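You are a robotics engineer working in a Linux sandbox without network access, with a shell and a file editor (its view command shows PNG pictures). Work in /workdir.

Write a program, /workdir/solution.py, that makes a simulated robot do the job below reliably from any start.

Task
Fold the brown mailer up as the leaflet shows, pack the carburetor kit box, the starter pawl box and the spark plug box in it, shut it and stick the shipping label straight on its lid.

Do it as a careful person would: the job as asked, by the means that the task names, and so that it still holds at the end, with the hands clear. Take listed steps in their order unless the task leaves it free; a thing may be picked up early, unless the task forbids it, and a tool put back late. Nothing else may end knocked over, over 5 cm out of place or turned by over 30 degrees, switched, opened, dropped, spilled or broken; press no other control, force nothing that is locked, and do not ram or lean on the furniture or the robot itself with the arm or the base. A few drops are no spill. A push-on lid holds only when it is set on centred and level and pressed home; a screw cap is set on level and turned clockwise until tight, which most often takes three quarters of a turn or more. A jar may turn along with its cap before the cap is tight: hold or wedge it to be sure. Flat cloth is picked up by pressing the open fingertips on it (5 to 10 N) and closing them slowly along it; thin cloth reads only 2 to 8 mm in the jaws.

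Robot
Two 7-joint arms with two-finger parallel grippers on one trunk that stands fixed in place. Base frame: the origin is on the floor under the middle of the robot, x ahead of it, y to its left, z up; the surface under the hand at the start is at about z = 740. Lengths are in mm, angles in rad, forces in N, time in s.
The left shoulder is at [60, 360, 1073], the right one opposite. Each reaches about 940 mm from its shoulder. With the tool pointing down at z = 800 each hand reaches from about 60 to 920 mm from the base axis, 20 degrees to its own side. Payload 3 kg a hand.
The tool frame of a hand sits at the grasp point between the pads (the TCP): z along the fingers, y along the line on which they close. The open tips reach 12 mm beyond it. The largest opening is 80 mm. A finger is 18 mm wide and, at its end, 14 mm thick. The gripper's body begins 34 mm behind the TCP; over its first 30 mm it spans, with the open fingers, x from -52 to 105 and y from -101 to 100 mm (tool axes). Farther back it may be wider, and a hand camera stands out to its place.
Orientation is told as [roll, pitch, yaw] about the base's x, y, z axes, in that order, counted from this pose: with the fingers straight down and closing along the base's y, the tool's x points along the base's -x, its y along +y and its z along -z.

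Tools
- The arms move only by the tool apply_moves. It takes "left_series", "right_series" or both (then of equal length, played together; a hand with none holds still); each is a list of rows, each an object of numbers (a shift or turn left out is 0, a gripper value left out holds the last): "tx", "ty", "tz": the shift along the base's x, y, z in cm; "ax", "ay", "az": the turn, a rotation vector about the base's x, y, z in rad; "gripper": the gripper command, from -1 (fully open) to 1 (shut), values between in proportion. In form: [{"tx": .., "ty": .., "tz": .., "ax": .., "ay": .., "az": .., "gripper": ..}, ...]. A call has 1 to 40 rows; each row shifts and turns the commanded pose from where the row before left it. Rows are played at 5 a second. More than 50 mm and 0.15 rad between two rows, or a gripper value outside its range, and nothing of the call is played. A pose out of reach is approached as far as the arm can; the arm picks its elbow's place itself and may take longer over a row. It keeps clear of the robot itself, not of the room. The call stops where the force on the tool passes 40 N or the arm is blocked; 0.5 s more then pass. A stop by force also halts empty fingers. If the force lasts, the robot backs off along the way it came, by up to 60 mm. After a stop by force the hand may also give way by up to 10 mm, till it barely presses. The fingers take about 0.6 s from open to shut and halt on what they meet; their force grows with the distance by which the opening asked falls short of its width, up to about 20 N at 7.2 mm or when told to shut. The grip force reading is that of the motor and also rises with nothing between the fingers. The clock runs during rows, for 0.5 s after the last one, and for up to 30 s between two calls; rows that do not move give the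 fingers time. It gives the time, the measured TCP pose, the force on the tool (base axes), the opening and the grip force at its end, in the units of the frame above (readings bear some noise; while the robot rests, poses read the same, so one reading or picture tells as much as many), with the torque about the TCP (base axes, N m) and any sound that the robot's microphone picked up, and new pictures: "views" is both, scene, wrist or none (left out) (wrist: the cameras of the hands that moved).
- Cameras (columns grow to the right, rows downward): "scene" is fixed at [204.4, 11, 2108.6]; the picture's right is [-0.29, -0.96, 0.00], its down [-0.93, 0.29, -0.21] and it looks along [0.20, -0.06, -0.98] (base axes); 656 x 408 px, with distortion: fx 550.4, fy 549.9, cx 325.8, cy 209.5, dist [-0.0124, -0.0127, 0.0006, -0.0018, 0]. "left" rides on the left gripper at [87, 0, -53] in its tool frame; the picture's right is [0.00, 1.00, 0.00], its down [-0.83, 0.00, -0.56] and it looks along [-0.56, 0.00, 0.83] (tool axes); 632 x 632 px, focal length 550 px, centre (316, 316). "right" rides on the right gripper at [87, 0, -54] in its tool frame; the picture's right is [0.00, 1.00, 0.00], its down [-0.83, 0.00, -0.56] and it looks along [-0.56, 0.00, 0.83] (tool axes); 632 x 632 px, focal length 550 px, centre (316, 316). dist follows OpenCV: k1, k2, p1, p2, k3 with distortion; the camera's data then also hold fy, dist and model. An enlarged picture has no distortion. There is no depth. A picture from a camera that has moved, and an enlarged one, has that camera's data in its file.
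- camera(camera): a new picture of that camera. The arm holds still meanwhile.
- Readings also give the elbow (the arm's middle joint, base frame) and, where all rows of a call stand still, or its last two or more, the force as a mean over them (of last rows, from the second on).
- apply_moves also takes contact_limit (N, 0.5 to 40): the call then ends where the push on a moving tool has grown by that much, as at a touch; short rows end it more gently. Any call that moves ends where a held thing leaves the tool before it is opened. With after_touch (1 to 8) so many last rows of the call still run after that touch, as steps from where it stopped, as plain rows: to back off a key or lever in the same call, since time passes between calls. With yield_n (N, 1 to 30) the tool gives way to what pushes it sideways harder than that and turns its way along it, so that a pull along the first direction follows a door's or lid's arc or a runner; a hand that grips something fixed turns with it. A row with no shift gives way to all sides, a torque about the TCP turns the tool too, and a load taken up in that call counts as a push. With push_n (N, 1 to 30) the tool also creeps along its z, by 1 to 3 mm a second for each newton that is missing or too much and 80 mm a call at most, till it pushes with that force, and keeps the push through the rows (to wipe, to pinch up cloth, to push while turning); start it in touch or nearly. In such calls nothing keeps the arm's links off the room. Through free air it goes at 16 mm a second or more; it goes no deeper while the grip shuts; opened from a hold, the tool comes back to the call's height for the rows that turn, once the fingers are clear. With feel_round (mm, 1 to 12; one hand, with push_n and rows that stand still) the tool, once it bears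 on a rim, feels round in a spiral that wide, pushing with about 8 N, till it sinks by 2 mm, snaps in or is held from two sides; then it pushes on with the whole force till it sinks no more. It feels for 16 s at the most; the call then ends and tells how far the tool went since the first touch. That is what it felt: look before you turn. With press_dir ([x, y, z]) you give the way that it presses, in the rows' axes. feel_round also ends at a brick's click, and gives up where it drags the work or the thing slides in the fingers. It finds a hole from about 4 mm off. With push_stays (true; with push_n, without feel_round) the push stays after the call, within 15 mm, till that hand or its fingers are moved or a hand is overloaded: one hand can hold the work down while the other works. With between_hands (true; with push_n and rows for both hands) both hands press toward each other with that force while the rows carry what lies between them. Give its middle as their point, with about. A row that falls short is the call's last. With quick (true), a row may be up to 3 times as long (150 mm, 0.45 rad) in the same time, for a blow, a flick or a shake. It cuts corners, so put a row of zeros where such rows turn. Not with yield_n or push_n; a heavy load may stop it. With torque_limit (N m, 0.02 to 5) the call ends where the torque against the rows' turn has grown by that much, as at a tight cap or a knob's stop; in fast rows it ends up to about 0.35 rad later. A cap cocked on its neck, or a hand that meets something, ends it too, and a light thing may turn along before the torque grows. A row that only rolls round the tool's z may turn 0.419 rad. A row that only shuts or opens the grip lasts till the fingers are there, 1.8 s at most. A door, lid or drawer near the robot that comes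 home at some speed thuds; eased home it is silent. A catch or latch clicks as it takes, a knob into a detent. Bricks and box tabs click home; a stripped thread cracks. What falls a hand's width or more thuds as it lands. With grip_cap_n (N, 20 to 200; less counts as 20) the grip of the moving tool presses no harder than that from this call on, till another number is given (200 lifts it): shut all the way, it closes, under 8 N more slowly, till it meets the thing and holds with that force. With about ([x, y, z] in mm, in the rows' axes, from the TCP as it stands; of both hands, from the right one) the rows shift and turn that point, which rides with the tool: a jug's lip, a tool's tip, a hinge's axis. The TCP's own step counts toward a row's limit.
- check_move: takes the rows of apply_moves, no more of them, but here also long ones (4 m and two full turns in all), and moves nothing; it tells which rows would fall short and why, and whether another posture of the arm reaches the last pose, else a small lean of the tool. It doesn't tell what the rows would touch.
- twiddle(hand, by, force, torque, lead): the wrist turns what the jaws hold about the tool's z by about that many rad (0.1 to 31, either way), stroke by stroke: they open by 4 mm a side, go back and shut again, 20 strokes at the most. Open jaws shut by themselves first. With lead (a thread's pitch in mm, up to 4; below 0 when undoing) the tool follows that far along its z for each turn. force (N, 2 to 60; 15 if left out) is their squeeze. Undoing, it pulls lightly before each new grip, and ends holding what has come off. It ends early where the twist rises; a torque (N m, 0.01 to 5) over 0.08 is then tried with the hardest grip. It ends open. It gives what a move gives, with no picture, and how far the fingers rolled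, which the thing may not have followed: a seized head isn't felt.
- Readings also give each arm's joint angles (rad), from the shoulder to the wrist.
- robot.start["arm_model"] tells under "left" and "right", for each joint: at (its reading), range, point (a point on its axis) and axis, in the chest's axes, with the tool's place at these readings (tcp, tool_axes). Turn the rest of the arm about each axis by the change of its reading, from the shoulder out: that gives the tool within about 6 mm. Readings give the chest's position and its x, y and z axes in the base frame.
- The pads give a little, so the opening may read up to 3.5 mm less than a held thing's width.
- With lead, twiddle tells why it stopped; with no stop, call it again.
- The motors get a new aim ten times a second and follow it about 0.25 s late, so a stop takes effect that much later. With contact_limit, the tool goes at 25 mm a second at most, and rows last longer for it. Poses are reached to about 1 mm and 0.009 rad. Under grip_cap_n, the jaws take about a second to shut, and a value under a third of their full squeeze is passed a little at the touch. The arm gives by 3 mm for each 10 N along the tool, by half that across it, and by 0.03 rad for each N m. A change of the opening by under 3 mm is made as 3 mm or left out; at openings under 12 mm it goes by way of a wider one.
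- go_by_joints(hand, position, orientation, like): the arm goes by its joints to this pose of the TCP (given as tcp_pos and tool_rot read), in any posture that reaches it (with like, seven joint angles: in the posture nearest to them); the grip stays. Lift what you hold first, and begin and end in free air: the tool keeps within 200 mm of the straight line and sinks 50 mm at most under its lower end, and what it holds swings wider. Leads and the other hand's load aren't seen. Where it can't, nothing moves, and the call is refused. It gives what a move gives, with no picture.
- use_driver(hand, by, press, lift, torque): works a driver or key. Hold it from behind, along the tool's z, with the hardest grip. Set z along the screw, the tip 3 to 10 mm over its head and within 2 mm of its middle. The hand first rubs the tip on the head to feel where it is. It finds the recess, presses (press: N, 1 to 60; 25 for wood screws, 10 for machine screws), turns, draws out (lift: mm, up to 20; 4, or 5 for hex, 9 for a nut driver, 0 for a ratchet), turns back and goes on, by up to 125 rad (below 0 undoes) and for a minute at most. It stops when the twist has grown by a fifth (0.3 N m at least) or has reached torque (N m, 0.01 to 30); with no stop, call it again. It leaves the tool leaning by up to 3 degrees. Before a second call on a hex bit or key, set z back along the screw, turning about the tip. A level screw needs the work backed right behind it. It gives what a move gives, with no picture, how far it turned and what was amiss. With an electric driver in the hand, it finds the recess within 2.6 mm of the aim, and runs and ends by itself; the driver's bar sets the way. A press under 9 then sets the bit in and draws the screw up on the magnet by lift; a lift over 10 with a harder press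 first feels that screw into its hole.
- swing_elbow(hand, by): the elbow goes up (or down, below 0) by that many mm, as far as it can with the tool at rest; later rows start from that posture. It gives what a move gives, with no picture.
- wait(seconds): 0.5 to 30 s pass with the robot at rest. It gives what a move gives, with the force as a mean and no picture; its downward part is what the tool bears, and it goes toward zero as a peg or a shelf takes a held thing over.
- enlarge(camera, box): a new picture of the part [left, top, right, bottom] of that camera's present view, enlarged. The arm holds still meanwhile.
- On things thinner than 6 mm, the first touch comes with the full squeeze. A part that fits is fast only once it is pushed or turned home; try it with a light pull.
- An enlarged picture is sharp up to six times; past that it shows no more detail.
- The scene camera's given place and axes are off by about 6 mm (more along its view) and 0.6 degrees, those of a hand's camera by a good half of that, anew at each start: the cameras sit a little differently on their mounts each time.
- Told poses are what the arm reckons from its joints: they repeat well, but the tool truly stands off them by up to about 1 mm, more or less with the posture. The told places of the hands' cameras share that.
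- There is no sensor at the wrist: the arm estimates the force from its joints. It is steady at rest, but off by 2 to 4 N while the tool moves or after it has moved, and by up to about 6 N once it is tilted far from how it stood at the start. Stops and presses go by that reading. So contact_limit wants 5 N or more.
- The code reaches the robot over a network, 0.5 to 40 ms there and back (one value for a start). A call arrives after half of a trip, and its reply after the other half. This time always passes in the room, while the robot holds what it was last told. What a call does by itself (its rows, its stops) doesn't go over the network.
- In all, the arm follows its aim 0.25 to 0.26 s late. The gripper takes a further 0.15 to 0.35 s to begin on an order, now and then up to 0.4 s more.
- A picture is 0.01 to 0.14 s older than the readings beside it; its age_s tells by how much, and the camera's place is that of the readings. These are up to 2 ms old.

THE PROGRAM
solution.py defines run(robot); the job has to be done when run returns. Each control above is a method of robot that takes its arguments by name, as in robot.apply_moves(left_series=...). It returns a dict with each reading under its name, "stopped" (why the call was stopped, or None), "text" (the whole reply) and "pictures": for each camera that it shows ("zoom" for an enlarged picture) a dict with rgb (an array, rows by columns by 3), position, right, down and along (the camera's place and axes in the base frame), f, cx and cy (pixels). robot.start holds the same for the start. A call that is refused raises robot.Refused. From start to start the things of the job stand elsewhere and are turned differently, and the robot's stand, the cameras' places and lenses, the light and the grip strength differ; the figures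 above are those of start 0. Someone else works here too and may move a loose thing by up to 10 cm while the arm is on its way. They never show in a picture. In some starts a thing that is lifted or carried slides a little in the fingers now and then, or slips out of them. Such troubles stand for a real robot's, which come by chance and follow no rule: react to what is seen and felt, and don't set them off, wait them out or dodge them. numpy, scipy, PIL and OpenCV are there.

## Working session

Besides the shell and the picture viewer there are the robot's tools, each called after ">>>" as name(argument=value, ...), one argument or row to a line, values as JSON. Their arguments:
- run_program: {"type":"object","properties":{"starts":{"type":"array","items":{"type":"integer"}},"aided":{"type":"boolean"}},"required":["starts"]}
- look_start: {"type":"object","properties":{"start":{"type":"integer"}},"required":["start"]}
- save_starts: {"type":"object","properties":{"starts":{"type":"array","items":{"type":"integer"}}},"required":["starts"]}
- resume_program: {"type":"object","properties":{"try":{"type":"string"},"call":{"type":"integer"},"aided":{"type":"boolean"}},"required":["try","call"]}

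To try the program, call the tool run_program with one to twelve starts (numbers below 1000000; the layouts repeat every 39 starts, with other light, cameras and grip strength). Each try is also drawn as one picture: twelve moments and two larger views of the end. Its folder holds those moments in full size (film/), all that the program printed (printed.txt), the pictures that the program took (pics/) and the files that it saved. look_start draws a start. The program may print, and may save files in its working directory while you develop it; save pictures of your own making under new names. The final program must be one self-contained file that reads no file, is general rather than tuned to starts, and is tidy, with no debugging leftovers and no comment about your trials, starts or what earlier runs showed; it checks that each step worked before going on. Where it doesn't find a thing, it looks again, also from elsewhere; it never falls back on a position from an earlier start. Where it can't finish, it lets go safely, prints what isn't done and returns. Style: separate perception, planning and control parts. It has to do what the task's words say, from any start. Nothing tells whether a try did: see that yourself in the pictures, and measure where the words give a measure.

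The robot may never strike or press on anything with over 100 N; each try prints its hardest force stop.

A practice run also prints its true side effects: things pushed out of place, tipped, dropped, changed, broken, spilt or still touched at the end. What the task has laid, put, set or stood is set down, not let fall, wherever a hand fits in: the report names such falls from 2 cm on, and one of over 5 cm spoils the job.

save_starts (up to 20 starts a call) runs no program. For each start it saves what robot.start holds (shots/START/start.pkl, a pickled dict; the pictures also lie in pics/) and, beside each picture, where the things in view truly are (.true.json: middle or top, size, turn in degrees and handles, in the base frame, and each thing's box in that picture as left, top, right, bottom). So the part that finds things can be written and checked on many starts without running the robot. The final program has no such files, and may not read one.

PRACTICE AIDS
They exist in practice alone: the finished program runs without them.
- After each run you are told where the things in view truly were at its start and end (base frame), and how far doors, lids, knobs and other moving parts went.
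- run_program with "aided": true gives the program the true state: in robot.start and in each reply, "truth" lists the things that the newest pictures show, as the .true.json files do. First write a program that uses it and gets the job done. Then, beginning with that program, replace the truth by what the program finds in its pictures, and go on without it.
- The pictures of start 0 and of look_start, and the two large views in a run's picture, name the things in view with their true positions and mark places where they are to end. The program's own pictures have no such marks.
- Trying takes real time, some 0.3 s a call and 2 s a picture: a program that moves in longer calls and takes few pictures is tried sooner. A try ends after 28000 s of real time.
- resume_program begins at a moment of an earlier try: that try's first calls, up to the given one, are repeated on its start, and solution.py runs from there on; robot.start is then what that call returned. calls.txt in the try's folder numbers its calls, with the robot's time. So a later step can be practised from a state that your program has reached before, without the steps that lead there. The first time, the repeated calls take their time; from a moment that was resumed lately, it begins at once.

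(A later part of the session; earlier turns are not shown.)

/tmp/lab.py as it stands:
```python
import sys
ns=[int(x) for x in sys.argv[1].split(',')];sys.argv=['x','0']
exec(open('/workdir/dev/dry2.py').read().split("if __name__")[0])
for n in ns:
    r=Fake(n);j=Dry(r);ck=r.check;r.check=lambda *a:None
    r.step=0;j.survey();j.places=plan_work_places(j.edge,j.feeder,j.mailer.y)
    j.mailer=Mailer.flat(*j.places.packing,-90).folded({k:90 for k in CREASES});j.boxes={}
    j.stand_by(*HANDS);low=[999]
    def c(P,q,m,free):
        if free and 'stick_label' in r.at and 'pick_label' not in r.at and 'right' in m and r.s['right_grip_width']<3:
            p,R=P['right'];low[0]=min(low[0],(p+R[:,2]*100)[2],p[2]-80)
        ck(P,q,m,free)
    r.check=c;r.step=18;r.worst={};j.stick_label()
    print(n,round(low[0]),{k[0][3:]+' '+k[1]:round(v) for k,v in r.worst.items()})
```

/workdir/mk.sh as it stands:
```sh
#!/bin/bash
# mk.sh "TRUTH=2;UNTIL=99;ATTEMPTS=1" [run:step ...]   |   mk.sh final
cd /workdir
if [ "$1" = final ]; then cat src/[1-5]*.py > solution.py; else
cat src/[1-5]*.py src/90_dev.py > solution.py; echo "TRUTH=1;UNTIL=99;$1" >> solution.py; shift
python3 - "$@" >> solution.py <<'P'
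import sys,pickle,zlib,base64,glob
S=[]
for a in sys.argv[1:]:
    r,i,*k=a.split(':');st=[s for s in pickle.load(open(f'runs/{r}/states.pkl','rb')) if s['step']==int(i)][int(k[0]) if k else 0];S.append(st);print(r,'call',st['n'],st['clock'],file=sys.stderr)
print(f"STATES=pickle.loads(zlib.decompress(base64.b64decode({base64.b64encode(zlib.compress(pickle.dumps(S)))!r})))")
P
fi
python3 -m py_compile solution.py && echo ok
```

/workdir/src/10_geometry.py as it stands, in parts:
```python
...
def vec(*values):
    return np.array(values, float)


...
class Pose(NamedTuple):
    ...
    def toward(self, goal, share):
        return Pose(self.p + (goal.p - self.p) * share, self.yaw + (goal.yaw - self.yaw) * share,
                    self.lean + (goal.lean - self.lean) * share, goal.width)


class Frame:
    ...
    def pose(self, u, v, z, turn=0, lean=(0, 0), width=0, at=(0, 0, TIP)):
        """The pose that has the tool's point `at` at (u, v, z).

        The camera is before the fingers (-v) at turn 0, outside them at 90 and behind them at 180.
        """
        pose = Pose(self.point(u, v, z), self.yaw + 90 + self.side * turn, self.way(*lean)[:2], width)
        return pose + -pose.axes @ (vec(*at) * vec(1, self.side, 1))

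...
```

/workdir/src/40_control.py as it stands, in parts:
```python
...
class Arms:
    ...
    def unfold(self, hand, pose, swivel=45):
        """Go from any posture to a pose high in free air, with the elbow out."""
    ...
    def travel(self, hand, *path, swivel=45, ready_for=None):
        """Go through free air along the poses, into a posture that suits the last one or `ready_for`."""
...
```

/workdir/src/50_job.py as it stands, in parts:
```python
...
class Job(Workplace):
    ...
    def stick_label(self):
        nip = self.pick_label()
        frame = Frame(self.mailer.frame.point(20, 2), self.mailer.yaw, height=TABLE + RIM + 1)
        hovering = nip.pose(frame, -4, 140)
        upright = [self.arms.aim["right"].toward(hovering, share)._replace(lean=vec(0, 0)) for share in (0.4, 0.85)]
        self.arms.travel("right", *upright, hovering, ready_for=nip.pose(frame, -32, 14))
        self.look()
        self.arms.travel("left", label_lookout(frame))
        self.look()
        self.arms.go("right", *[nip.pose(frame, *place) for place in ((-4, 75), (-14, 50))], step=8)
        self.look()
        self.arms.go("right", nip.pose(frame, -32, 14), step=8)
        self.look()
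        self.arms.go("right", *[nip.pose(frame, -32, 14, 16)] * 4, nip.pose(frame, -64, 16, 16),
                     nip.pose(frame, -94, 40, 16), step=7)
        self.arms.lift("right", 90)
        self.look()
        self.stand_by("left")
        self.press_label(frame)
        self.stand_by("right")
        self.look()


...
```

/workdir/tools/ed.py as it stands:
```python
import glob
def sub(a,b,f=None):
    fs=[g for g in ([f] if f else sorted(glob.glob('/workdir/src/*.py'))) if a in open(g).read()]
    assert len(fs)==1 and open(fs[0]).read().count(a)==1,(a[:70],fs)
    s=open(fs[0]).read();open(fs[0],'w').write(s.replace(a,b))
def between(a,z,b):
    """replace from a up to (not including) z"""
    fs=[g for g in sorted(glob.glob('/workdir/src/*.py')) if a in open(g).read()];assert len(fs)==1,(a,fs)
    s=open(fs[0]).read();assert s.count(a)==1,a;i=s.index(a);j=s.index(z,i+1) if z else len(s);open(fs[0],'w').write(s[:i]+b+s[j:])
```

```bash
cd /workdir; python3 - <<'E'
import sys;sys.path.insert(0,'tools')
from ed import *
sub('''        upright = [self.arms.aim["right"].toward(hovering, share)._replace(lean=vec(0, 0)) for share in (0.4, 0.85)]
        self.arms.travel("right", *upright, hovering, ready_for=nip.pose(frame, -32, 14))
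''','''        self.arms.unfold("right", self.arms.aim["right"].toward(hovering, 0.4)._replace(lean=vec(0, 0)) + 40 * Z)
        self.arms.travel("right", hovering, ready_for=nip.pose(frame, -32, 14))
''')
E
(OMP_NUM_THREADS=1 python3 /tmp/lab.py $(seq -s, 0 2 38) > /tmp/a.txt 2>&1 & OMP_NUM_THREADS=1 python3 /tmp/lab.py $(seq -s, 1 2 37) > /tmp/b.txt 2>&1; wait); cat /tmp/a.txt /tmp/b.txt | cut -c1-220 | tr '\n' ';'
```

```text
0 877 {};2 872 {};4 877 {};6 877 {};8 877 {};10 877 {};12 877 {};14 876 {};16 877 {};18 877 {};20 874 {};22 877 {};24 877 {};26 870 {};28 875 {};30 877 {};32 875 {};34 868 {'pick_label:592<stick_label:608 r j6': 5, 'pick_label:593<stick_label:608 r j6': 8};36 877 {};38 877 {};1 874 {};3 877 {};5 877 {};7 877 {};9 872 {};11 877 {};13 877 {};15 877 {};17 870 {};19 877 {};21 876 {};23 877 {};25 877 {};27 874 {};29 877 {};31 876 {};33 875 {};35 877 {};37 875 {};
```

```bash
cd /workdir; ./mk.sh "TRUTH=2;UNTIL=99;ATTEMPTS=2"; df -h . | tail -1; du -sh runs
```

```text
ok
/dev/vda        252G  2.3G   79G   3% /
717M	runs
```

>>> run_program(
  starts=[2,7,14,19,20,23,24,25,27,32,34,35],
  aided=true,
)

```text
start 2: the program ran to its end; ended at 532 s after 324 calls; force stops 0; side effects: none; picture: runs/070_start2/film.png
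truly, at the start (base frame, mm): brown mailer middle [526.0, -13.0, 741.0], turned -68.0 degrees; carburetor kit box middle [377.0, 276.0, 748.0], turned -76.0 degrees; brown mailer inside top [530.0, -12.0, 743.0], turned -68.0 degrees; starter pawl box middle [704.0, 293.0, 748.0], turned -164.0 degrees; spark plug box middle [547.0, 339.0, 751.0], turned -137.0 degrees; shipping label middle [689.0, -279.0, 815.0], turned -122.0 degrees; brown mailer right wall top middle [590.0, -167.0, 741.0], turned to 0.0 degrees (shut 90.0, open 0.0); brown mailer right outer wall middle [576.0, -134.0, 741.0], turned to 0.0 degrees (shut 90.0, open 0.0); brown mailer right inner wall middle [603.0, -200.0, 741.0], turned to 0.0 degrees (shut 90.0, open 0.0); brown mailer right back ear middle [659.0, -91.0, 741.0], turned to 0.0 degrees (shut 90.0, open 0.0); label feeder middle [717.0, -296.0, 777.0], turned -122.0 degrees; brown mailer back wall middle [613.0, 23.0, 741.0], turned to -0.0 degrees (shut 90.0, open 0.0); brown mailer right lid wing middle [742.0, -44.0, 741.0], turned to 0.0 degrees (shut 90.0, open 0.0); brown mailer left inner wall middle [449.0, 174.0, 741.0], turned to 0.0 degrees (shut 90.0, open 0.0); brown mailer front wall middle [440.0, -49.0, 741.0], turned to 0.0 degrees (shut 90.0, open 0.0); brown mailer left wall top middle [463.0, 141.0, 741.0], turned to 0.0 degrees (shut 90.0, open 0.0)
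truly, at the end (base frame, mm): brown mailer middle [457.0, -120.0, 741.0], turned -89.0 degrees; carburetor kit box middle [455.0, 421.0, 748.0], turned -76.0 degrees; brown mailer inside top [461.0, -120.0, 743.0], turned -89.0 degrees; starter pawl box middle [704.0, 293.0, 748.0], turned -164.0 degrees; shipping label middle [689.0, -279.0, 815.0], turned -122.0 degrees; brown mailer right lid wing middle [580.0, -230.0, 848.0], turned to 1.1 degrees (shut 90.0, open 0.0); brown mailer right back ear middle [502.0, -218.0, 779.0], turned to 83.0 degrees (shut 90.0, open 0.0); brown mailer right front ear middle [421.0, -216.0, 775.0], turned to 89.3 degrees (shut 90.0, open 0.0); brown mailer right wall top middle [459.0, -287.0, 742.0], turned to -0.5 degrees (shut 90.0, open 0.0); brown mailer right inner wall middle [459.0, -322.0, 742.0], turned to -0.5 degrees (shut 90.0, open 0.0); brown mailer right outer wall middle [458.0, -251.0, 742.0], turned to 0.5 degrees (shut 90.0, open 0.0); brown mailer left inner wall middle [455.0, 44.0, 802.0], turned to 29.0 degrees (shut 90.0, open 0.0); brown mailer lid middle [578.0, -118.0, 847.0], turned to -26.4 degrees (shut 90.0, open 0.0); brown mailer left wall top middle [455.0, 41.0, 768.0], turned to 38.4 degrees (shut 90.0, open 0.0); brown mailer tuck flap middle [640.0, -118.0, 911.0], turned to -1.3 degrees (shut 90.0, open 0.0); brown mailer back wall middle [528.0, -119.0, 773.0], turned to 73.0 degrees (shut 90.0, open 0.0)
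truly, parts that move: brown mailer right wall top turns from 90 (shut) to 0 (open) degrees: 0 at the start, -0.5 to 0.6 on the way, -0.5 at the end; brown mailer right outer wall turns from 90 (shut) to 0 (open) degrees: 0 at the start, -1.1 to 11.3 on the way, 0.5 at the end; brown mailer right inner wall turns from 90 (shut) to 0 (open) degrees: 0 at the start, -0.5 to 0.2 on the way, -0.5 at the end; brown mailer right back ear turns from 90 (shut) to 0 (open) degrees: 0 at the start, -0.8 to 148.9 on the way, 83 at the end; brown mailer back wall turns from 90 (shut) to 0 (open) degrees: -0 at the start, -0 to 141.4 on the way, 73 at the end; brown mailer right lid wing turns from 90 (shut) to 0 (open) degrees: 0 at the start, 0 to 1.9 on the way, 1.1 at the end; brown mailer left inner wall turns from 90 (shut) to 0 (open) degrees: 0 at the start, 0 to 95.3 on the way, 29 at the end; brown mailer front wall turns from 90 (shut) to 0 (open) degrees: 0 at the start, 0 to 143.6 on the way, 84.2 at the end
Trying to roll the left side in: the inner wall does not come down
Trying to roll the left side in: the inner wall does not come down
undone ['roll the left side in'] 532s

start 7: the program ran to its end; ended at 277 s after 181 calls; force stops 2, the hardest at 40 N; side effects: none; picture: runs/070_start7/film.png
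truly, at the start (base frame, mm): brown mailer middle [558.0, 72.0, 741.0], turned -112.0 degrees; carburetor kit box middle [698.0, 345.0, 748.0], turned 102.0 degrees; brown mailer inside top [561.0, 70.0, 743.0], turned -112.0 degrees; starter pawl box middle [808.0, 236.0, 748.0], turned -64.0 degrees; spark plug box middle [476.0, 302.0, 751.0], turned -22.0 degrees; shipping label middle [675.0, -340.0, 815.0], turned -69.0 degrees; brown mailer right lid wing middle [690.0, -101.0, 741.0], turned to 0.0 degrees (shut 90.0, open 0.0); brown mailer right back ear middle [598.0, -76.0, 741.0], turned to 0.0 degrees (shut 90.0, open 0.0); brown mailer lid middle [731.0, 2.0, 741.0], turned to -0.0 degrees (shut 90.0, open 0.0); brown mailer back wall middle [645.0, 37.0, 741.0], turned to -0.0 degrees (shut 90.0, open 0.0); brown mailer tuck flap middle [813.0, -31.0, 741.0], turned to -0.0 degrees (shut 90.0, open 0.0); label feeder middle [706.0, -328.0, 777.0], turned -69.0 degrees; brown mailer right outer wall middle [509.0, -50.0, 741.0], turned to 0.0 degrees (shut 90.0, open 0.0); brown mailer left inner wall middle [633.0, 259.0, 741.0], turned to 0.0 degrees (shut 90.0, open 0.0); brown mailer right wall top middle [495.0, -83.0, 741.0], turned to 0.0 degrees (shut 90.0, open 0.0); brown mailer left front ear middle [517.0, 220.0, 741.0], turned to -0.0 degrees (shut 90.0, open 0.0)
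truly, at the end (base frame, mm): brown mailer middle [426.0, 46.0, 741.0], turned -88.0 degrees; carburetor kit box middle [698.0, 345.0, 748.0], turned 102.0 degrees; brown mailer inside top [430.0, 46.0, 743.0], turned -88.0 degrees; starter pawl box middle [772.0, 442.0, 748.0], turned -64.0 degrees; spark plug box middle [472.0, 361.0, 751.0], turned -23.0 degrees; shipping label middle [675.0, -340.0, 815.0], turned -69.0 degrees; brown mailer right inner wall middle [432.0, -156.0, 742.0], turned to -0.1 degrees (shut 90.0, open 0.0); brown mailer left inner wall middle [420.0, 248.0, 742.0], turned to -0.0 degrees (shut 90.0, open 0.0); brown mailer right wall top middle [431.0, -121.0, 742.0], turned to -0.1 degrees (shut 90.0, open 0.0); brown mailer left lid wing middle [593.0, 162.0, 805.0], turned to 0.0 degrees (shut 90.0, open 0.0); brown mailer left back ear middle [511.0, 171.0, 757.0], turned to -0.0 degrees (shut 90.0, open 0.0); brown mailer left wall top middle [421.0, 213.0, 742.0], turned to -0.0 degrees (shut 90.0, open 0.0); brown mailer right back ear middle [518.0, -74.0, 757.0], turned to -0.0 degrees (shut 90.0, open 0.0); brown mailer right outer wall middle [430.0, -85.0, 742.0], turned to 0.1 degrees (shut 90.0, open 0.0); brown mailer left outer wall middle [422.0, 177.0, 742.0], turned to 0.2 degrees (shut 90.0, open 0.0); brown mailer right lid wing middle [599.0, -60.0, 805.0], turned to 1.0 degrees (shut 90.0, open 0.0)
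truly, parts that move: brown mailer right lid wing turns from 90 (shut) to 0 (open) degrees: 0 at the start, 0 to 1.9 on the way, 1 at the end; brown mailer right back ear turns from 90 (shut) to 0 (open) degrees: 0 at the start, 0 to 0 on the way, -0 at the end; brown mailer lid turns from 90 (shut) to 0 (open) degrees: -0 at the start, -0.9 to 9.7 on the way, -0.9 at the end; brown mailer back wall turns from 90 (shut) to 0 (open) degrees: -0 at the start, -0 to 86.8 on the way, 30.8 at the end; brown mailer tuck flap turns from 90 (shut) to 0 (open) degrees: -0 at the start, -4.6 to 10 on the way, 8.6 at the end; brown mailer right outer wall turns from 90 (shut) to 0 (open) degrees: 0 at the start, 0 to 0.7 on the way, 0.1 at the end; brown mailer left inner wall turns from 90 (shut) to 0 (open) degrees: 0 at the start, 0 to 0 on the way, -0 at the end; brown mailer right wall top turns from 90 (shut) to 0 (open) degrees: 0 at the start, -0.1 to 0 on the way, -0.1 at the end
Trying to fold the back wall up: stopped in row 8 (right hand): the force on the tool passed its limit at 40 N (the readings are from after the stop); the commanded pose is now the measured one
Trying to fold the back wall up: stopped in row 6 (right hand): the force on the tool passed its limit at 40 N (the readings are from after the stop); the commanded pose is now the measured one
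Backing off: a pose is out of reach
undone ['fold the back wall up'] 277s

start 14: the program ran to its end; ended at 801 s after 526 calls; force stops 1, the hardest at 52 N; side effects: none; picture: runs/070_start14/film.png
truly, at the start (base frame, mm): brown mailer middle [474.0, -78.0, 741.0], turned -84.0 degrees; carburetor kit box middle [547.0, 418.0, 748.0], turned 133.0 degrees; brown mailer inside top [478.0, -78.0, 743.0], turned -84.0 degrees; starter pawl box middle [354.0, 226.0, 748.0], turned -28.0 degrees; spark plug box middle [547.0, 274.0, 751.0], turned -97.0 degrees; shipping label middle [474.0, -442.0, 815.0], turned -66.0 degrees; brown mailer right back ear middle [579.0, -190.0, 741.0], turned to 0.0 degrees (shut 90.0, open 0.0); brown mailer right lid wing middle [672.0, -169.0, 741.0], turned to 0.0 degrees (shut 90.0, open 0.0); brown mailer back wall middle [568.0, -68.0, 741.0], turned to -0.0 degrees (shut 90.0, open 0.0); brown mailer lid middle [660.0, -59.0, 741.0], turned to -0.0 degrees (shut 90.0, open 0.0); brown mailer right outer wall middle [488.0, -208.0, 741.0], turned to 0.0 degrees (shut 90.0, open 0.0); brown mailer right wall top middle [491.0, -244.0, 741.0], turned to 0.0 degrees (shut 90.0, open 0.0); brown mailer right inner wall middle [495.0, -279.0, 741.0], turned to 0.0 degrees (shut 90.0, open 0.0); brown mailer left inner wall middle [454.0, 123.0, 741.0], turned to 0.0 degrees (shut 90.0, open 0.0); brown mailer tuck flap middle [748.0, -50.0, 741.0], turned to -0.0 degrees (shut 90.0, open 0.0); brown mailer left wall top middle [457.0, 88.0, 741.0], turned to 0.0 degrees (shut 90.0, open 0.0)
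truly, at the end (base frame, mm): brown mailer middle [440.0, -28.0, 741.0], turned -78.0 degrees; shipping label middle [474.0, -442.0, 815.0], turned -66.0 degrees; brown mailer right lid wing middle [462.0, -133.0, 821.0], turned to -32.1 degrees (shut 90.0, open 0.0); brown mailer right wall top middle [460.0, -121.0, 807.0], turned to 89.0 degrees (shut 90.0, open 0.0); brown mailer right outer wall middle [460.0, -124.0, 774.0], turned to 89.6 degrees (shut 90.0, open 0.0); brown mailer left wall top middle [420.0, 65.0, 807.0], turned to 79.2 degrees (shut 90.0, open 0.0); label feeder middle [504.0, -429.0, 777.0], turned -66.0 degrees; brown mailer left outer wall middle [419.0, 68.0, 774.0], turned to 89.7 degrees (shut 90.0, open 0.0); brown mailer left lid wing middle [421.0, 57.0, 784.0], turned to 89.0 degrees (shut 90.0, open 0.0); brown mailer left inner wall middle [421.0, 62.0, 776.0], turned to 100.1 degrees (shut 90.0, open 0.0); brown mailer lid middle [440.0, -28.0, 808.0], turned to 87.4 degrees (shut 90.0, open 0.0); brown mailer tuck flap middle [382.0, -40.0, 781.0], turned to 92.1 degrees (shut 90.0, open 0.0); brown mailer front wall middle [379.0, -41.0, 774.0], turned to 89.3 degrees (shut 90.0, open 0.0); brown mailer back wall middle [500.0, -15.0, 774.0], turned to 90.8 degrees (shut 90.0, open 0.0)
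truly, parts that move: brown mailer right back ear turns from 90 (shut) to 0 (open) degrees: 0 at the start, -13.9 to 147.1 on the way, 89.6 at the end; brown mailer right lid wing turns from 90 (shut) to 0 (open) degrees: 0 at the start, -66.8 to 149.5 on the way, -32.1 at the end; brown mailer back wall turns from 90 (shut) to 0 (open) degrees: -0 at the start, -0 to 141.5 on the way, 90.8 at the end; brown mailer lid turns from 90 (shut) to 0 (open) degrees: -0 at the start, -51.9 to 89.8 on the way, 87.4 at the end; brown mailer right outer wall turns from 90 (shut) to 0 (open) degrees: 0 at the start, 0 to 90.4 on the way, 89.6 at the end; brown mailer right wall top turns from 90 (shut) to 0 (open) degrees: 0 at the start, -0.1 to 98.7 on the way, 89 at the end; brown mailer right inner wall turns from 90 (shut) to 0 (open) degrees: 0 at the start, 0 to 108.2 on the way, 93.3 at the end; brown mailer left inner wall turns from 90 (shut) to 0 (open) degrees: 0 at the start, 0 to 110.3 on the way, 100.1 at the end
Trying to shut the lid: the lid stays open
Trying to shut the lid: stopped in row 11 (left hand): the force on the tool passed its limit at 52 N (the readings are from after the stop); the commanded pose is now the measured one
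undone ['shut the lid'] 801s

start 19: the program ran to its end; ended at 286 s after 180 calls; force stops 2, the hardest at 40 N; side effects: none; picture: runs/070_start19/film.png
truly, at the start (base frame, mm): brown mailer middle [637.0, 59.0, 741.0], turned -178.0 degrees; carburetor kit box middle [640.0, 311.0, 748.0], turned 56.0 degrees; brown mailer inside top [637.0, 55.0, 743.0], turned -178.0 degrees; starter pawl box middle [740.0, 338.0, 748.0], turned -146.0 degrees; spark plug box middle [531.0, 309.0, 751.0], turned -118.0 degrees; shipping label middle [668.0, -390.0, 815.0], turned -90.0 degrees; brown mailer right lid wing middle [532.0, -132.0, 741.0], turned to 0.0 degrees (shut 90.0, open 0.0); brown mailer lid middle [644.0, -127.0, 741.0], turned to -0.0 degrees (shut 90.0, open 0.0); brown mailer tuck flap middle [647.0, -216.0, 741.0], turned to -0.0 degrees (shut 90.0, open 0.0); brown mailer right back ear middle [518.0, -38.0, 741.0], turned to 0.0 degrees (shut 90.0, open 0.0); brown mailer back wall middle [640.0, -35.0, 741.0], turned to -0.0 degrees (shut 90.0, open 0.0); brown mailer left lid wing middle [755.0, -124.0, 741.0], turned to 0.0 degrees (shut 90.0, open 0.0); brown mailer right front ear middle [511.0, 148.0, 741.0], turned to -0.0 degrees (shut 90.0, open 0.0); label feeder middle [701.0, -390.0, 777.0], turned -90.0 degrees; brown mailer left back ear middle [763.0, -29.0, 741.0], turned to 0.0 degrees (shut 90.0, open 0.0); brown mailer right outer wall middle [506.0, 55.0, 741.0], turned to 0.0 degrees (shut 90.0, open 0.0)
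truly, at the end (base frame, mm): brown mailer middle [442.0, 12.0, 742.0], turned -89.0 degrees; carburetor kit box middle [640.0, 311.0, 748.0], turned 56.0 degrees; brown mailer inside top [446.0, 12.0, 743.0], turned -89.0 degrees; starter pawl box middle [740.0, 338.0, 748.0], turned -146.0 degrees; spark plug box middle [534.0, 337.0, 751.0], turned 63.0 degrees; shipping label middle [668.0, -390.0, 815.0], turned -90.0 degrees; brown mailer right inner wall middle [445.0, -190.0, 742.0], turned to -0.0 degrees (shut 90.0, open 0.0); brown mailer left inner wall middle [440.0, 214.0, 742.0], turned to -0.0 degrees (shut 90.0, open 0.0); brown mailer right wall top middle [444.0, -155.0, 742.0], turned to -0.0 degrees (shut 90.0, open 0.0); brown mailer left wall top middle [440.0, 179.0, 742.0], turned to 0.1 degrees (shut 90.0, open 0.0); brown mailer left back ear middle [528.0, 135.0, 759.0], turned to 0.0 degrees (shut 90.0, open 0.0); brown mailer left lid wing middle [608.0, 125.0, 809.0], turned to 0.0 degrees (shut 90.0, open 0.0); brown mailer right back ear middle [531.0, -110.0, 759.0], turned to 0.0 degrees (shut 90.0, open 0.0); brown mailer left outer wall middle [441.0, 143.0, 742.0], turned to 0.0 degrees (shut 90.0, open 0.0); brown mailer right outer wall middle [444.0, -119.0, 742.0], turned to 0.0 degrees (shut 90.0, open 0.0); brown mailer right lid wing middle [611.0, -97.0, 810.0], turned to 1.2 degrees (shut 90.0, open 0.0)
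truly, parts that move: brown mailer right lid wing turns from 90 (shut) to 0 (open) degrees: 0 at the start, 0 to 1.9 on the way, 1.2 at the end; brown mailer lid turns from 90 (shut) to 0 (open) degrees: -0 at the start, -2.2 to 9.7 on the way, -2 at the end; brown mailer tuck flap turns from 90 (shut) to 0 (open) degrees: -0 at the start, -0 to 6.8 on the way, 0.5 at the end; brown mailer right back ear turns from 90 (shut) to 0 (open) degrees: 0 at the start, 0 to 0.1 on the way, 0 at the end; brown mailer back wall turns from 90 (shut) to 0 (open) degrees: -0 at the start, -0 to 86.6 on the way, 33.6 at the end; brown mailer left lid wing turns from 90 (shut) to 0 (open) degrees: 0 at the start, 0 to 0 on the way, 0 at the end; brown mailer right front ear turns from 90 (shut) to 0 (open) degrees: -0 at the start, -19.8 to -0 on the way, -6.9 at the end; brown mailer left back ear turns from 90 (shut) to 0 (open) degrees: 0 at the start, 0 to 0 on the way, 0 at the end
Trying to fold the back wall up: stopped in row 7 (right hand): the force on the tool passed its limit at 40 N (the readings are from after the stop); the commanded pose is now the measured one
Trying to fold the back wall up: stopped in row 4 (right hand): the force on the tool passed its limit at 40 N (the readings are from after the stop); the commanded pose is now the measured one
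Backing off: a pose is out of reach
undone ['fold the back wall up'] 286s

start 20: the program ran to its end; ended at 841 s after 538 calls; force stops 2, the hardest at 40 N; side effects: none; picture: runs/070_start20/film.png
truly, at the start (base frame, mm): brown mailer middle [434.0, 145.0, 741.0], turned -105.0 degrees; carburetor kit box middle [737.0, 305.0, 748.0], turned -99.0 degrees; brown mailer inside top [437.0, 144.0, 743.0], turned -105.0 degrees; starter pawl box middle [616.0, 315.0, 748.0], turned -134.0 degrees; spark plug box middle [675.0, 422.0, 751.0], turned 109.0 degrees; shipping label middle [601.0, -200.0, 815.0], turned -107.0 degrees; brown mailer right back ear middle [491.0, 2.0, 741.0], turned to 0.0 degrees (shut 90.0, open 0.0); brown mailer right inner wall middle [380.0, -50.0, 741.0], turned to 0.0 degrees (shut 90.0, open 0.0); brown mailer right wall top middle [389.0, -16.0, 741.0], turned to 0.0 degrees (shut 90.0, open 0.0); brown mailer right lid wing middle [585.0, -12.0, 741.0], turned to 0.0 degrees (shut 90.0, open 0.0); brown mailer right outer wall middle [399.0, 19.0, 741.0], turned to 0.0 degrees (shut 90.0, open 0.0); label feeder middle [632.0, -210.0, 777.0], turned -107.0 degrees; brown mailer back wall middle [524.0, 120.0, 741.0], turned to -0.0 degrees (shut 90.0, open 0.0); brown mailer right front ear middle [312.0, 51.0, 741.0], turned to -0.0 degrees (shut 90.0, open 0.0); brown mailer lid middle [613.0, 96.0, 741.0], turned to -0.0 degrees (shut 90.0, open 0.0); brown mailer left inner wall middle [487.0, 340.0, 741.0], turned to 0.0 degrees (shut 90.0, open 0.0)
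truly, at the end (base frame, mm): brown mailer middle [417.0, 72.0, 741.0], turned -101.0 degrees; carburetor kit box middle [428.0, 114.0, 751.0], turned -10.0 degrees; brown mailer inside top [421.0, 72.0, 743.0], turned -101.0 degrees; starter pawl box middle [411.0, 26.0, 751.0], turned 168.0 degrees; spark plug box middle [418.0, 68.0, 754.0], turned 168.0 degrees; shipping label middle [601.0, -200.0, 815.0], turned -107.0 degrees; brown mailer right lid wing middle [439.0, -22.0, 868.0], turned to 86.4 degrees (shut 90.0, open 0.0); brown mailer left lid wing middle [479.0, 161.0, 868.0], turned to 60.4 degrees (shut 90.0, open 0.0); brown mailer right wall top middle [398.0, -21.0, 807.0], turned to 83.0 degrees (shut 90.0, open 0.0); brown mailer left wall top middle [436.0, 166.0, 807.0], turned to 82.8 degrees (shut 90.0, open 0.0); brown mailer right back ear middle [432.0, -28.0, 773.0], turned to 89.6 degrees (shut 90.0, open 0.0); brown mailer right outer wall middle [398.0, -24.0, 774.0], turned to 89.6 degrees (shut 90.0, open 0.0); brown mailer right inner wall middle [399.0, -17.0, 775.0], turned to 96.3 degrees (shut 90.0, open 0.0); brown mailer left outer wall middle [437.0, 169.0, 774.0], turned to 89.6 degrees (shut 90.0, open 0.0); brown mailer left inner wall middle [435.0, 162.0, 775.0], turned to 96.5 degrees (shut 90.0, open 0.0); brown mailer left front ear middle [402.0, 172.0, 773.0], turned to 89.5 degrees (shut 90.0, open 0.0)
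truly, parts that move: brown mailer right back ear turns from 90 (shut) to 0 (open) degrees: 0 at the start, -13.7 to 146.6 on the way, 89.6 at the end; brown mailer right inner wall turns from 90 (shut) to 0 (open) degrees: 0 at the start, 0 to 107.5 on the way, 96.3 at the end; brown mailer right wall top turns from 90 (shut) to 0 (open) degrees: 0 at the start, -0.1 to 98.1 on the way, 83 at the end; brown mailer right lid wing turns from 90 (shut) to 0 (open) degrees: 0 at the start, 0 to 149 on the way, 86.4 at the end; brown mailer right outer wall turns from 90 (shut) to 0 (open) degrees: 0 at the start, 0 to 90.4 on the way, 89.6 at the end; brown mailer back wall turns from 90 (shut) to 0 (open) degrees: -0 at the start, -0 to 141.4 on the way, 90.1 at the end; brown mailer right front ear turns from 90 (shut) to 0 (open) degrees: -0 at the start, -18.6 to 152.3 on the way, 89.5 at the end; brown mailer lid turns from 90 (shut) to 0 (open) degrees: -0 at the start, -49.2 to 15.5 on the way, -2.5 at the end
Trying to shut the lid: stopped in row 18 (left hand): the force on the tool passed its limit at 40 N (the readings are from after the stop); the commanded pose is now the measured one
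Trying to shut the lid: stopped in row 11 (left hand): the force on the tool passed its limit at 40 N (the readings are from after the stop); the commanded pose is now the measured one
undone ['shut the lid'] 841s

start 23: the program ran to its end; ended at 617 s after 373 calls; force stops 2, the hardest at 51 N; side effects: none; picture: runs/070_start23/film.png
truly, at the start (base frame, mm): brown mailer middle [491.0, 164.0, 741.0], turned -129.0 degrees; carburetor kit box middle [652.0, 446.0, 748.0], turned 95.0 degrees; brown mailer inside top [494.0, 162.0, 743.0], turned -129.0 degrees; starter pawl box middle [757.0, 246.0, 748.0], turned 75.0 degrees; spark plug box middle [489.0, 458.0, 751.0], turned -135.0 degrees; shipping label middle [683.0, -301.0, 815.0], turned -75.0 degrees; brown mailer right lid wing middle [567.0, -40.0, 741.0], turned to 0.0 degrees (shut 90.0, open 0.0); brown mailer lid middle [636.0, 47.0, 741.0], turned to -0.0 degrees (shut 90.0, open 0.0); brown mailer right back ear middle [486.0, 11.0, 741.0], turned to 0.0 degrees (shut 90.0, open 0.0); brown mailer back wall middle [564.0, 105.0, 741.0], turned to -0.0 degrees (shut 90.0, open 0.0); brown mailer front wall middle [418.0, 223.0, 741.0], turned to 0.0 degrees (shut 90.0, open 0.0); brown mailer left front ear middle [496.0, 318.0, 741.0], turned to -0.0 degrees (shut 90.0, open 0.0); brown mailer tuck flap middle [705.0, -9.0, 741.0], turned to -0.0 degrees (shut 90.0, open 0.0); brown mailer left outer wall middle [573.0, 266.0, 741.0], turned to 0.0 degrees (shut 90.0, open 0.0); brown mailer left lid wing middle [706.0, 133.0, 741.0], turned to 0.0 degrees (shut 90.0, open 0.0); brown mailer right outer wall middle [409.0, 62.0, 741.0], turned to 0.0 degrees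 (shut 90.0, open 0.0)
truly, at the end (base frame, mm): brown mailer middle [428.0, -29.0, 742.0], turned -91.0 degrees; carburetor kit box middle [652.0, 446.0, 748.0], turned 95.0 degrees; brown mailer inside top [432.0, -29.0, 743.0], turned -91.0 degrees; starter pawl box middle [673.0, 559.0, 748.0], turned -106.0 degrees; shipping label middle [683.0, -301.0, 815.0], turned -75.0 degrees; brown mailer right lid wing middle [543.0, -142.0, 851.0], turned to 1.1 degrees (shut 90.0, open 0.0); brown mailer left inner wall middle [430.0, 121.0, 821.0], turned to 2.9 degrees (shut 90.0, open 0.0); brown mailer left lid wing middle [545.0, 81.0, 851.0], turned to 0.2 degrees (shut 90.0, open 0.0); brown mailer right inner wall middle [426.0, -231.0, 742.0], turned to 0.2 degrees (shut 90.0, open 0.0); brown mailer left wall top middle [430.0, 120.0, 786.0], turned to 45.6 degrees (shut 90.0, open 0.0); brown mailer right back ear middle [469.0, -126.0, 778.0], turned to 87.3 degrees (shut 90.0, open 0.0); brown mailer right wall top middle [426.0, -196.0, 742.0], turned to 0.3 degrees (shut 90.0, open 0.0); brown mailer right outer wall middle [427.0, -160.0, 742.0], turned to -0.0 degrees (shut 90.0, open 0.0); brown mailer right front ear middle [390.0, -124.0, 775.0], turned to 89.1 degrees (shut 90.0, open 0.0); brown mailer left outer wall middle [429.0, 94.0, 762.0], turned to 39.2 degrees (shut 90.0, open 0.0); brown mailer left back ear middle [471.0, 69.0, 778.0], turned to 82.9 degrees (shut 90.0, open 0.0)
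truly, parts that move: brown mailer right lid wing turns from 90 (shut) to 0 (open) degrees: 0 at the start, 0 to 1.9 on the way, 1.1 at the end; brown mailer lid turns from 90 (shut) to 0 (open) degrees: -0 at the start, -52.4 to 10 on the way, -27.4 at the end; brown mailer right back ear turns from 90 (shut) to 0 (open) degrees: 0 at the start, -13.9 to 149.5 on the way, 87.3 at the end; brown mailer back wall turns from 90 (shut) to 0 (open) degrees: -0 at the start, -0 to 141.5 on the way, 76.6 at the end; brown mailer front wall turns from 90 (shut) to 0 (open) degrees: 0 at the start, 0 to 144.4 on the way, 84.6 at the end; brown mailer left front ear turns from 90 (shut) to 0 (open) degrees: -0 at the start, -22.1 to 152.4 on the way, 89.3 at the end; brown mailer tuck flap turns from 90 (shut) to 0 (open) degrees: -0 at the start, -1.4 to 1.3 on the way, -1.3 at the end; brown mailer left outer wall turns from 90 (shut) to 0 (open) degrees: 0 at the start, 0 to 90.4 on the way, 39.2 at the end
Trying to raise the lid: stopped in row 1 (right hand): the force on the tool passed its limit at 40 N (the readings are from after the stop); the commanded pose is now the measured one
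Trying to roll the left side in: the inner wall does not come down
Trying to roll the left side in: stopped in row 3 (left hand): the force on the tool passed its limit at 51 N (the readings are from after the stop); the commanded pose is now the measured one
undone ['roll the left side in'] 617s

start 24: the program ran to its end; ended at 569 s after 341 calls; force stops 2, the hardest at 51 N; side effects: none; picture: runs/070_start24/film.png
truly, at the start (base frame, mm): brown mailer middle [501.0, -9.0, 741.0], turned -89.0 degrees; carburetor kit box middle [618.0, 336.0, 748.0], turned 94.0 degrees; brown mailer inside top [505.0, -9.0, 743.0], turned -89.0 degrees; starter pawl box middle [731.0, 319.0, 748.0], turned 43.0 degrees; spark plug box middle [448.0, 355.0, 751.0], turned -173.0 degrees; shipping label middle [490.0, -388.0, 815.0], turned -67.0 degrees; brown mailer right outer wall middle [504.0, -140.0, 741.0], turned to 0.0 degrees (shut 90.0, open 0.0); brown mailer right back ear middle [596.0, -130.0, 741.0], turned to 0.0 degrees (shut 90.0, open 0.0); brown mailer right wall top middle [505.0, -176.0, 741.0], turned to 0.0 degrees (shut 90.0, open 0.0); brown mailer left inner wall middle [496.0, 193.0, 741.0], turned to 0.0 degrees (shut 90.0, open 0.0); brown mailer right inner wall middle [505.0, -211.0, 741.0], turned to 0.0 degrees (shut 90.0, open 0.0); brown mailer back wall middle [595.0, -7.0, 741.0], turned to -0.0 degrees (shut 90.0, open 0.0); brown mailer left wall top middle [497.0, 158.0, 741.0], turned to 0.0 degrees (shut 90.0, open 0.0); brown mailer right lid wing middle [691.0, -116.0, 741.0], turned to 0.0 degrees (shut 90.0, open 0.0); brown mailer front wall middle [407.0, -11.0, 741.0], turned to 0.0 degrees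 (shut 90.0, open 0.0); brown mailer left outer wall middle [498.0, 122.0, 741.0], turned to 0.0 degrees (shut 90.0, open 0.0)
truly, at the end (base frame, mm): brown mailer middle [490.0, 140.0, 741.0], turned -90.0 degrees; carburetor kit box middle [618.0, 336.0, 748.0], turned 94.0 degrees; brown mailer inside top [494.0, 140.0, 743.0], turned -90.0 degrees; starter pawl box middle [727.0, 421.0, 748.0], turned 44.0 degrees; spark plug box middle [446.0, 420.0, 751.0], turned -173.0 degrees; shipping label middle [490.0, -388.0, 815.0], turned -67.0 degrees; brown mailer left lid wing middle [581.0, 251.0, 861.0], turned to 0.0 degrees (shut 90.0, open 0.0); brown mailer right inner wall middle [491.0, 6.0, 821.0], turned to 5.5 degrees (shut 90.0, open 0.0); brown mailer left wall top middle [490.0, 235.0, 807.0], turned to 79.3 degrees (shut 90.0, open 0.0); brown mailer right wall top middle [491.0, -6.0, 788.0], turned to 63.7 degrees (shut 90.0, open 0.0); brown mailer right lid wing middle [581.0, 29.0, 861.0], turned to 1.1 degrees (shut 90.0, open 0.0); brown mailer left outer wall middle [490.0, 238.0, 774.0], turned to 89.6 degrees (shut 90.0, open 0.0); brown mailer left inner wall middle [490.0, 231.0, 776.0], turned to 99.9 degrees (shut 90.0, open 0.0); brown mailer left back ear middle [525.0, 235.0, 774.0], turned to 89.5 degrees (shut 90.0, open 0.0); brown mailer left front ear middle [455.0, 235.0, 774.0], turned to 89.5 degrees (shut 90.0, open 0.0); brown mailer right outer wall middle [491.0, 17.0, 763.0], turned to 41.5 degrees (shut 90.0, open 0.0)
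truly, parts that move: brown mailer right outer wall turns from 90 (shut) to 0 (open) degrees: 0 at the start, 0 to 90.4 on the way, 41.5 at the end; brown mailer right back ear turns from 90 (shut) to 0 (open) degrees: 0 at the start, -12.9 to 148.1 on the way, 86.4 at the end; brown mailer right wall top turns from 90 (shut) to 0 (open) degrees: 0 at the start, -0.1 to 105.4 on the way, 63.7 at the end; brown mailer left inner wall turns from 90 (shut) to 0 (open) degrees: 0 at the start, 0 to 112.5 on the way, 99.9 at the end; brown mailer right inner wall turns from 90 (shut) to 0 (open) degrees: 0 at the start, -2.4 to 82 on the way, 5.5 at the end; brown mailer back wall turns from 90 (shut) to 0 (open) degrees: -0 at the start, -0 to 141.1 on the way, 88.1 at the end; brown mailer left wall top turns from 90 (shut) to 0 (open) degrees: 0 at the start, -0.1 to 84.8 on the way, 79.3 at the end; brown mailer right lid wing turns from 90 (shut) to 0 (open) degrees: 0 at the start, 0 to 1.9 on the way, 1.1 at the end
Trying to roll the right side in: the inner wall does not come down
Trying to roll the right side in: stopped in row 4 (right hand): the force on the tool passed its limit at 51 N (the readings are from after the stop); the commanded pose is now the measured one
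Backing off: stopped in row 2 (right hand): the force on the tool passed its limit at 44 N (the readings are from after the stop); the commanded pose is now the measured one
undone ['roll the right side in'] 569s

start 25: the program ran to its end; ended at 278 s after 176 calls; force stops 2, the hardest at 40 N; side effects: none; picture: runs/070_start25/film.png
truly, at the start (base frame, mm): brown mailer middle [660.0, -82.0, 741.0], turned 132.0 degrees; carburetor kit box middle [531.0, 203.0, 748.0], turned 73.0 degrees; brown mailer inside top [657.0, -85.0, 743.0], turned 132.0 degrees; starter pawl box middle [887.0, 227.0, 748.0], turned -118.0 degrees; spark plug box middle [639.0, 298.0, 751.0], turned 1.0 degrees; shipping label middle [755.0, -392.0, 815.0], turned -86.0 degrees; brown mailer left lid wing middle [595.0, -290.0, 741.0], turned to 0.0 degrees (shut 90.0, open 0.0); brown mailer lid middle [521.0, -206.0, 741.0], turned to -0.0 degrees (shut 90.0, open 0.0); brown mailer left back ear middle [673.0, -235.0, 741.0], turned to 0.0 degrees (shut 90.0, open 0.0); brown mailer tuck flap middle [455.0, -265.0, 741.0], turned to -0.0 degrees (shut 90.0, open 0.0); brown mailer back wall middle [590.0, -145.0, 741.0], turned to -0.0 degrees (shut 90.0, open 0.0); brown mailer right front ear middle [648.0, 71.0, 741.0], turned to -0.0 degrees (shut 90.0, open 0.0); brown mailer right inner wall middle [525.0, 69.0, 741.0], turned to 0.0 degrees (shut 90.0, open 0.0); label feeder middle [788.0, -390.0, 777.0], turned -86.0 degrees; brown mailer right wall top middle [549.0, 42.0, 741.0], turned to 0.0 degrees (shut 90.0, open 0.0); brown mailer left outer wall middle [748.0, -180.0, 741.0], turned to 0.0 degrees (shut 90.0, open 0.0)
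truly, at the end (base frame, mm): brown mailer middle [422.0, 5.0, 742.0], turned -82.0 degrees; carburetor kit box middle [513.0, 339.0, 748.0], turned -108.0 degrees; brown mailer inside top [426.0, 6.0, 743.0], turned -82.0 degrees; starter pawl box middle [887.0, 227.0, 748.0], turned -118.0 degrees; spark plug box middle [639.0, 298.0, 751.0], turned 1.0 degrees; shipping label middle [755.0, -392.0, 815.0], turned -86.0 degrees; brown mailer right inner wall middle [452.0, -195.0, 742.0], turned to -0.0 degrees (shut 90.0, open 0.0); brown mailer left lid wing middle [574.0, 140.0, 805.0], turned to 0.1 degrees (shut 90.0, open 0.0); brown mailer right wall top middle [447.0, -160.0, 742.0], turned to -0.0 degrees (shut 90.0, open 0.0); brown mailer left back ear middle [492.0, 139.0, 757.0], turned to 0.0 degrees (shut 90.0, open 0.0); brown mailer left inner wall middle [393.0, 205.0, 742.0], turned to -0.0 degrees (shut 90.0, open 0.0); brown mailer right outer wall middle [441.0, -125.0, 742.0], turned to 0.0 degrees (shut 90.0, open 0.0); brown mailer left wall top middle [398.0, 170.0, 742.0], turned to 0.0 degrees (shut 90.0, open 0.0); brown mailer right back ear middle [527.0, -103.0, 757.0], turned to 0.0 degrees (shut 90.0, open 0.0); brown mailer right front ear middle [365.0, -127.0, 769.0], turned to -4.3 degrees (shut 90.0, open 0.0); brown mailer left outer wall middle [403.0, 135.0, 742.0], turned to 0.0 degrees (shut 90.0, open 0.0)
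truly, parts that move: brown mailer left lid wing turns from 90 (shut) to 0 (open) degrees: 0 at the start, 0 to 0.1 on the way, 0.1 at the end; brown mailer lid turns from 90 (shut) to 0 (open) degrees: -0 at the start, -2 to 9.7 on the way, -0.8 at the end; brown mailer left back ear turns from 90 (shut) to 0 (open) degrees: 0 at the start, 0 to 0.1 on the way, 0 at the end; brown mailer tuck flap turns from 90 (shut) to 0 (open) degrees: -0 at the start, -0 to 16.1 on the way, 16.1 at the end; brown mailer back wall turns from 90 (shut) to 0 (open) degrees: -0 at the start, -0 to 89.5 on the way, 30.7 at the end; brown mailer right front ear turns from 90 (shut) to 0 (open) degrees: -0 at the start, -16.6 to -0 on the way, -4.3 at the end; brown mailer right inner wall turns from 90 (shut) to 0 (open) degrees: 0 at the start, 0 to 0 on the way, -0 at the end; brown mailer right wall top turns from 90 (shut) to 0 (open) degrees: 0 at the start, 0 to 0 on the way, -0 at the end
Trying to fold the back wall up: stopped in row 8 (right hand): the force on the tool passed its limit at 40 N (the readings are from after the stop); the commanded pose is now the measured one
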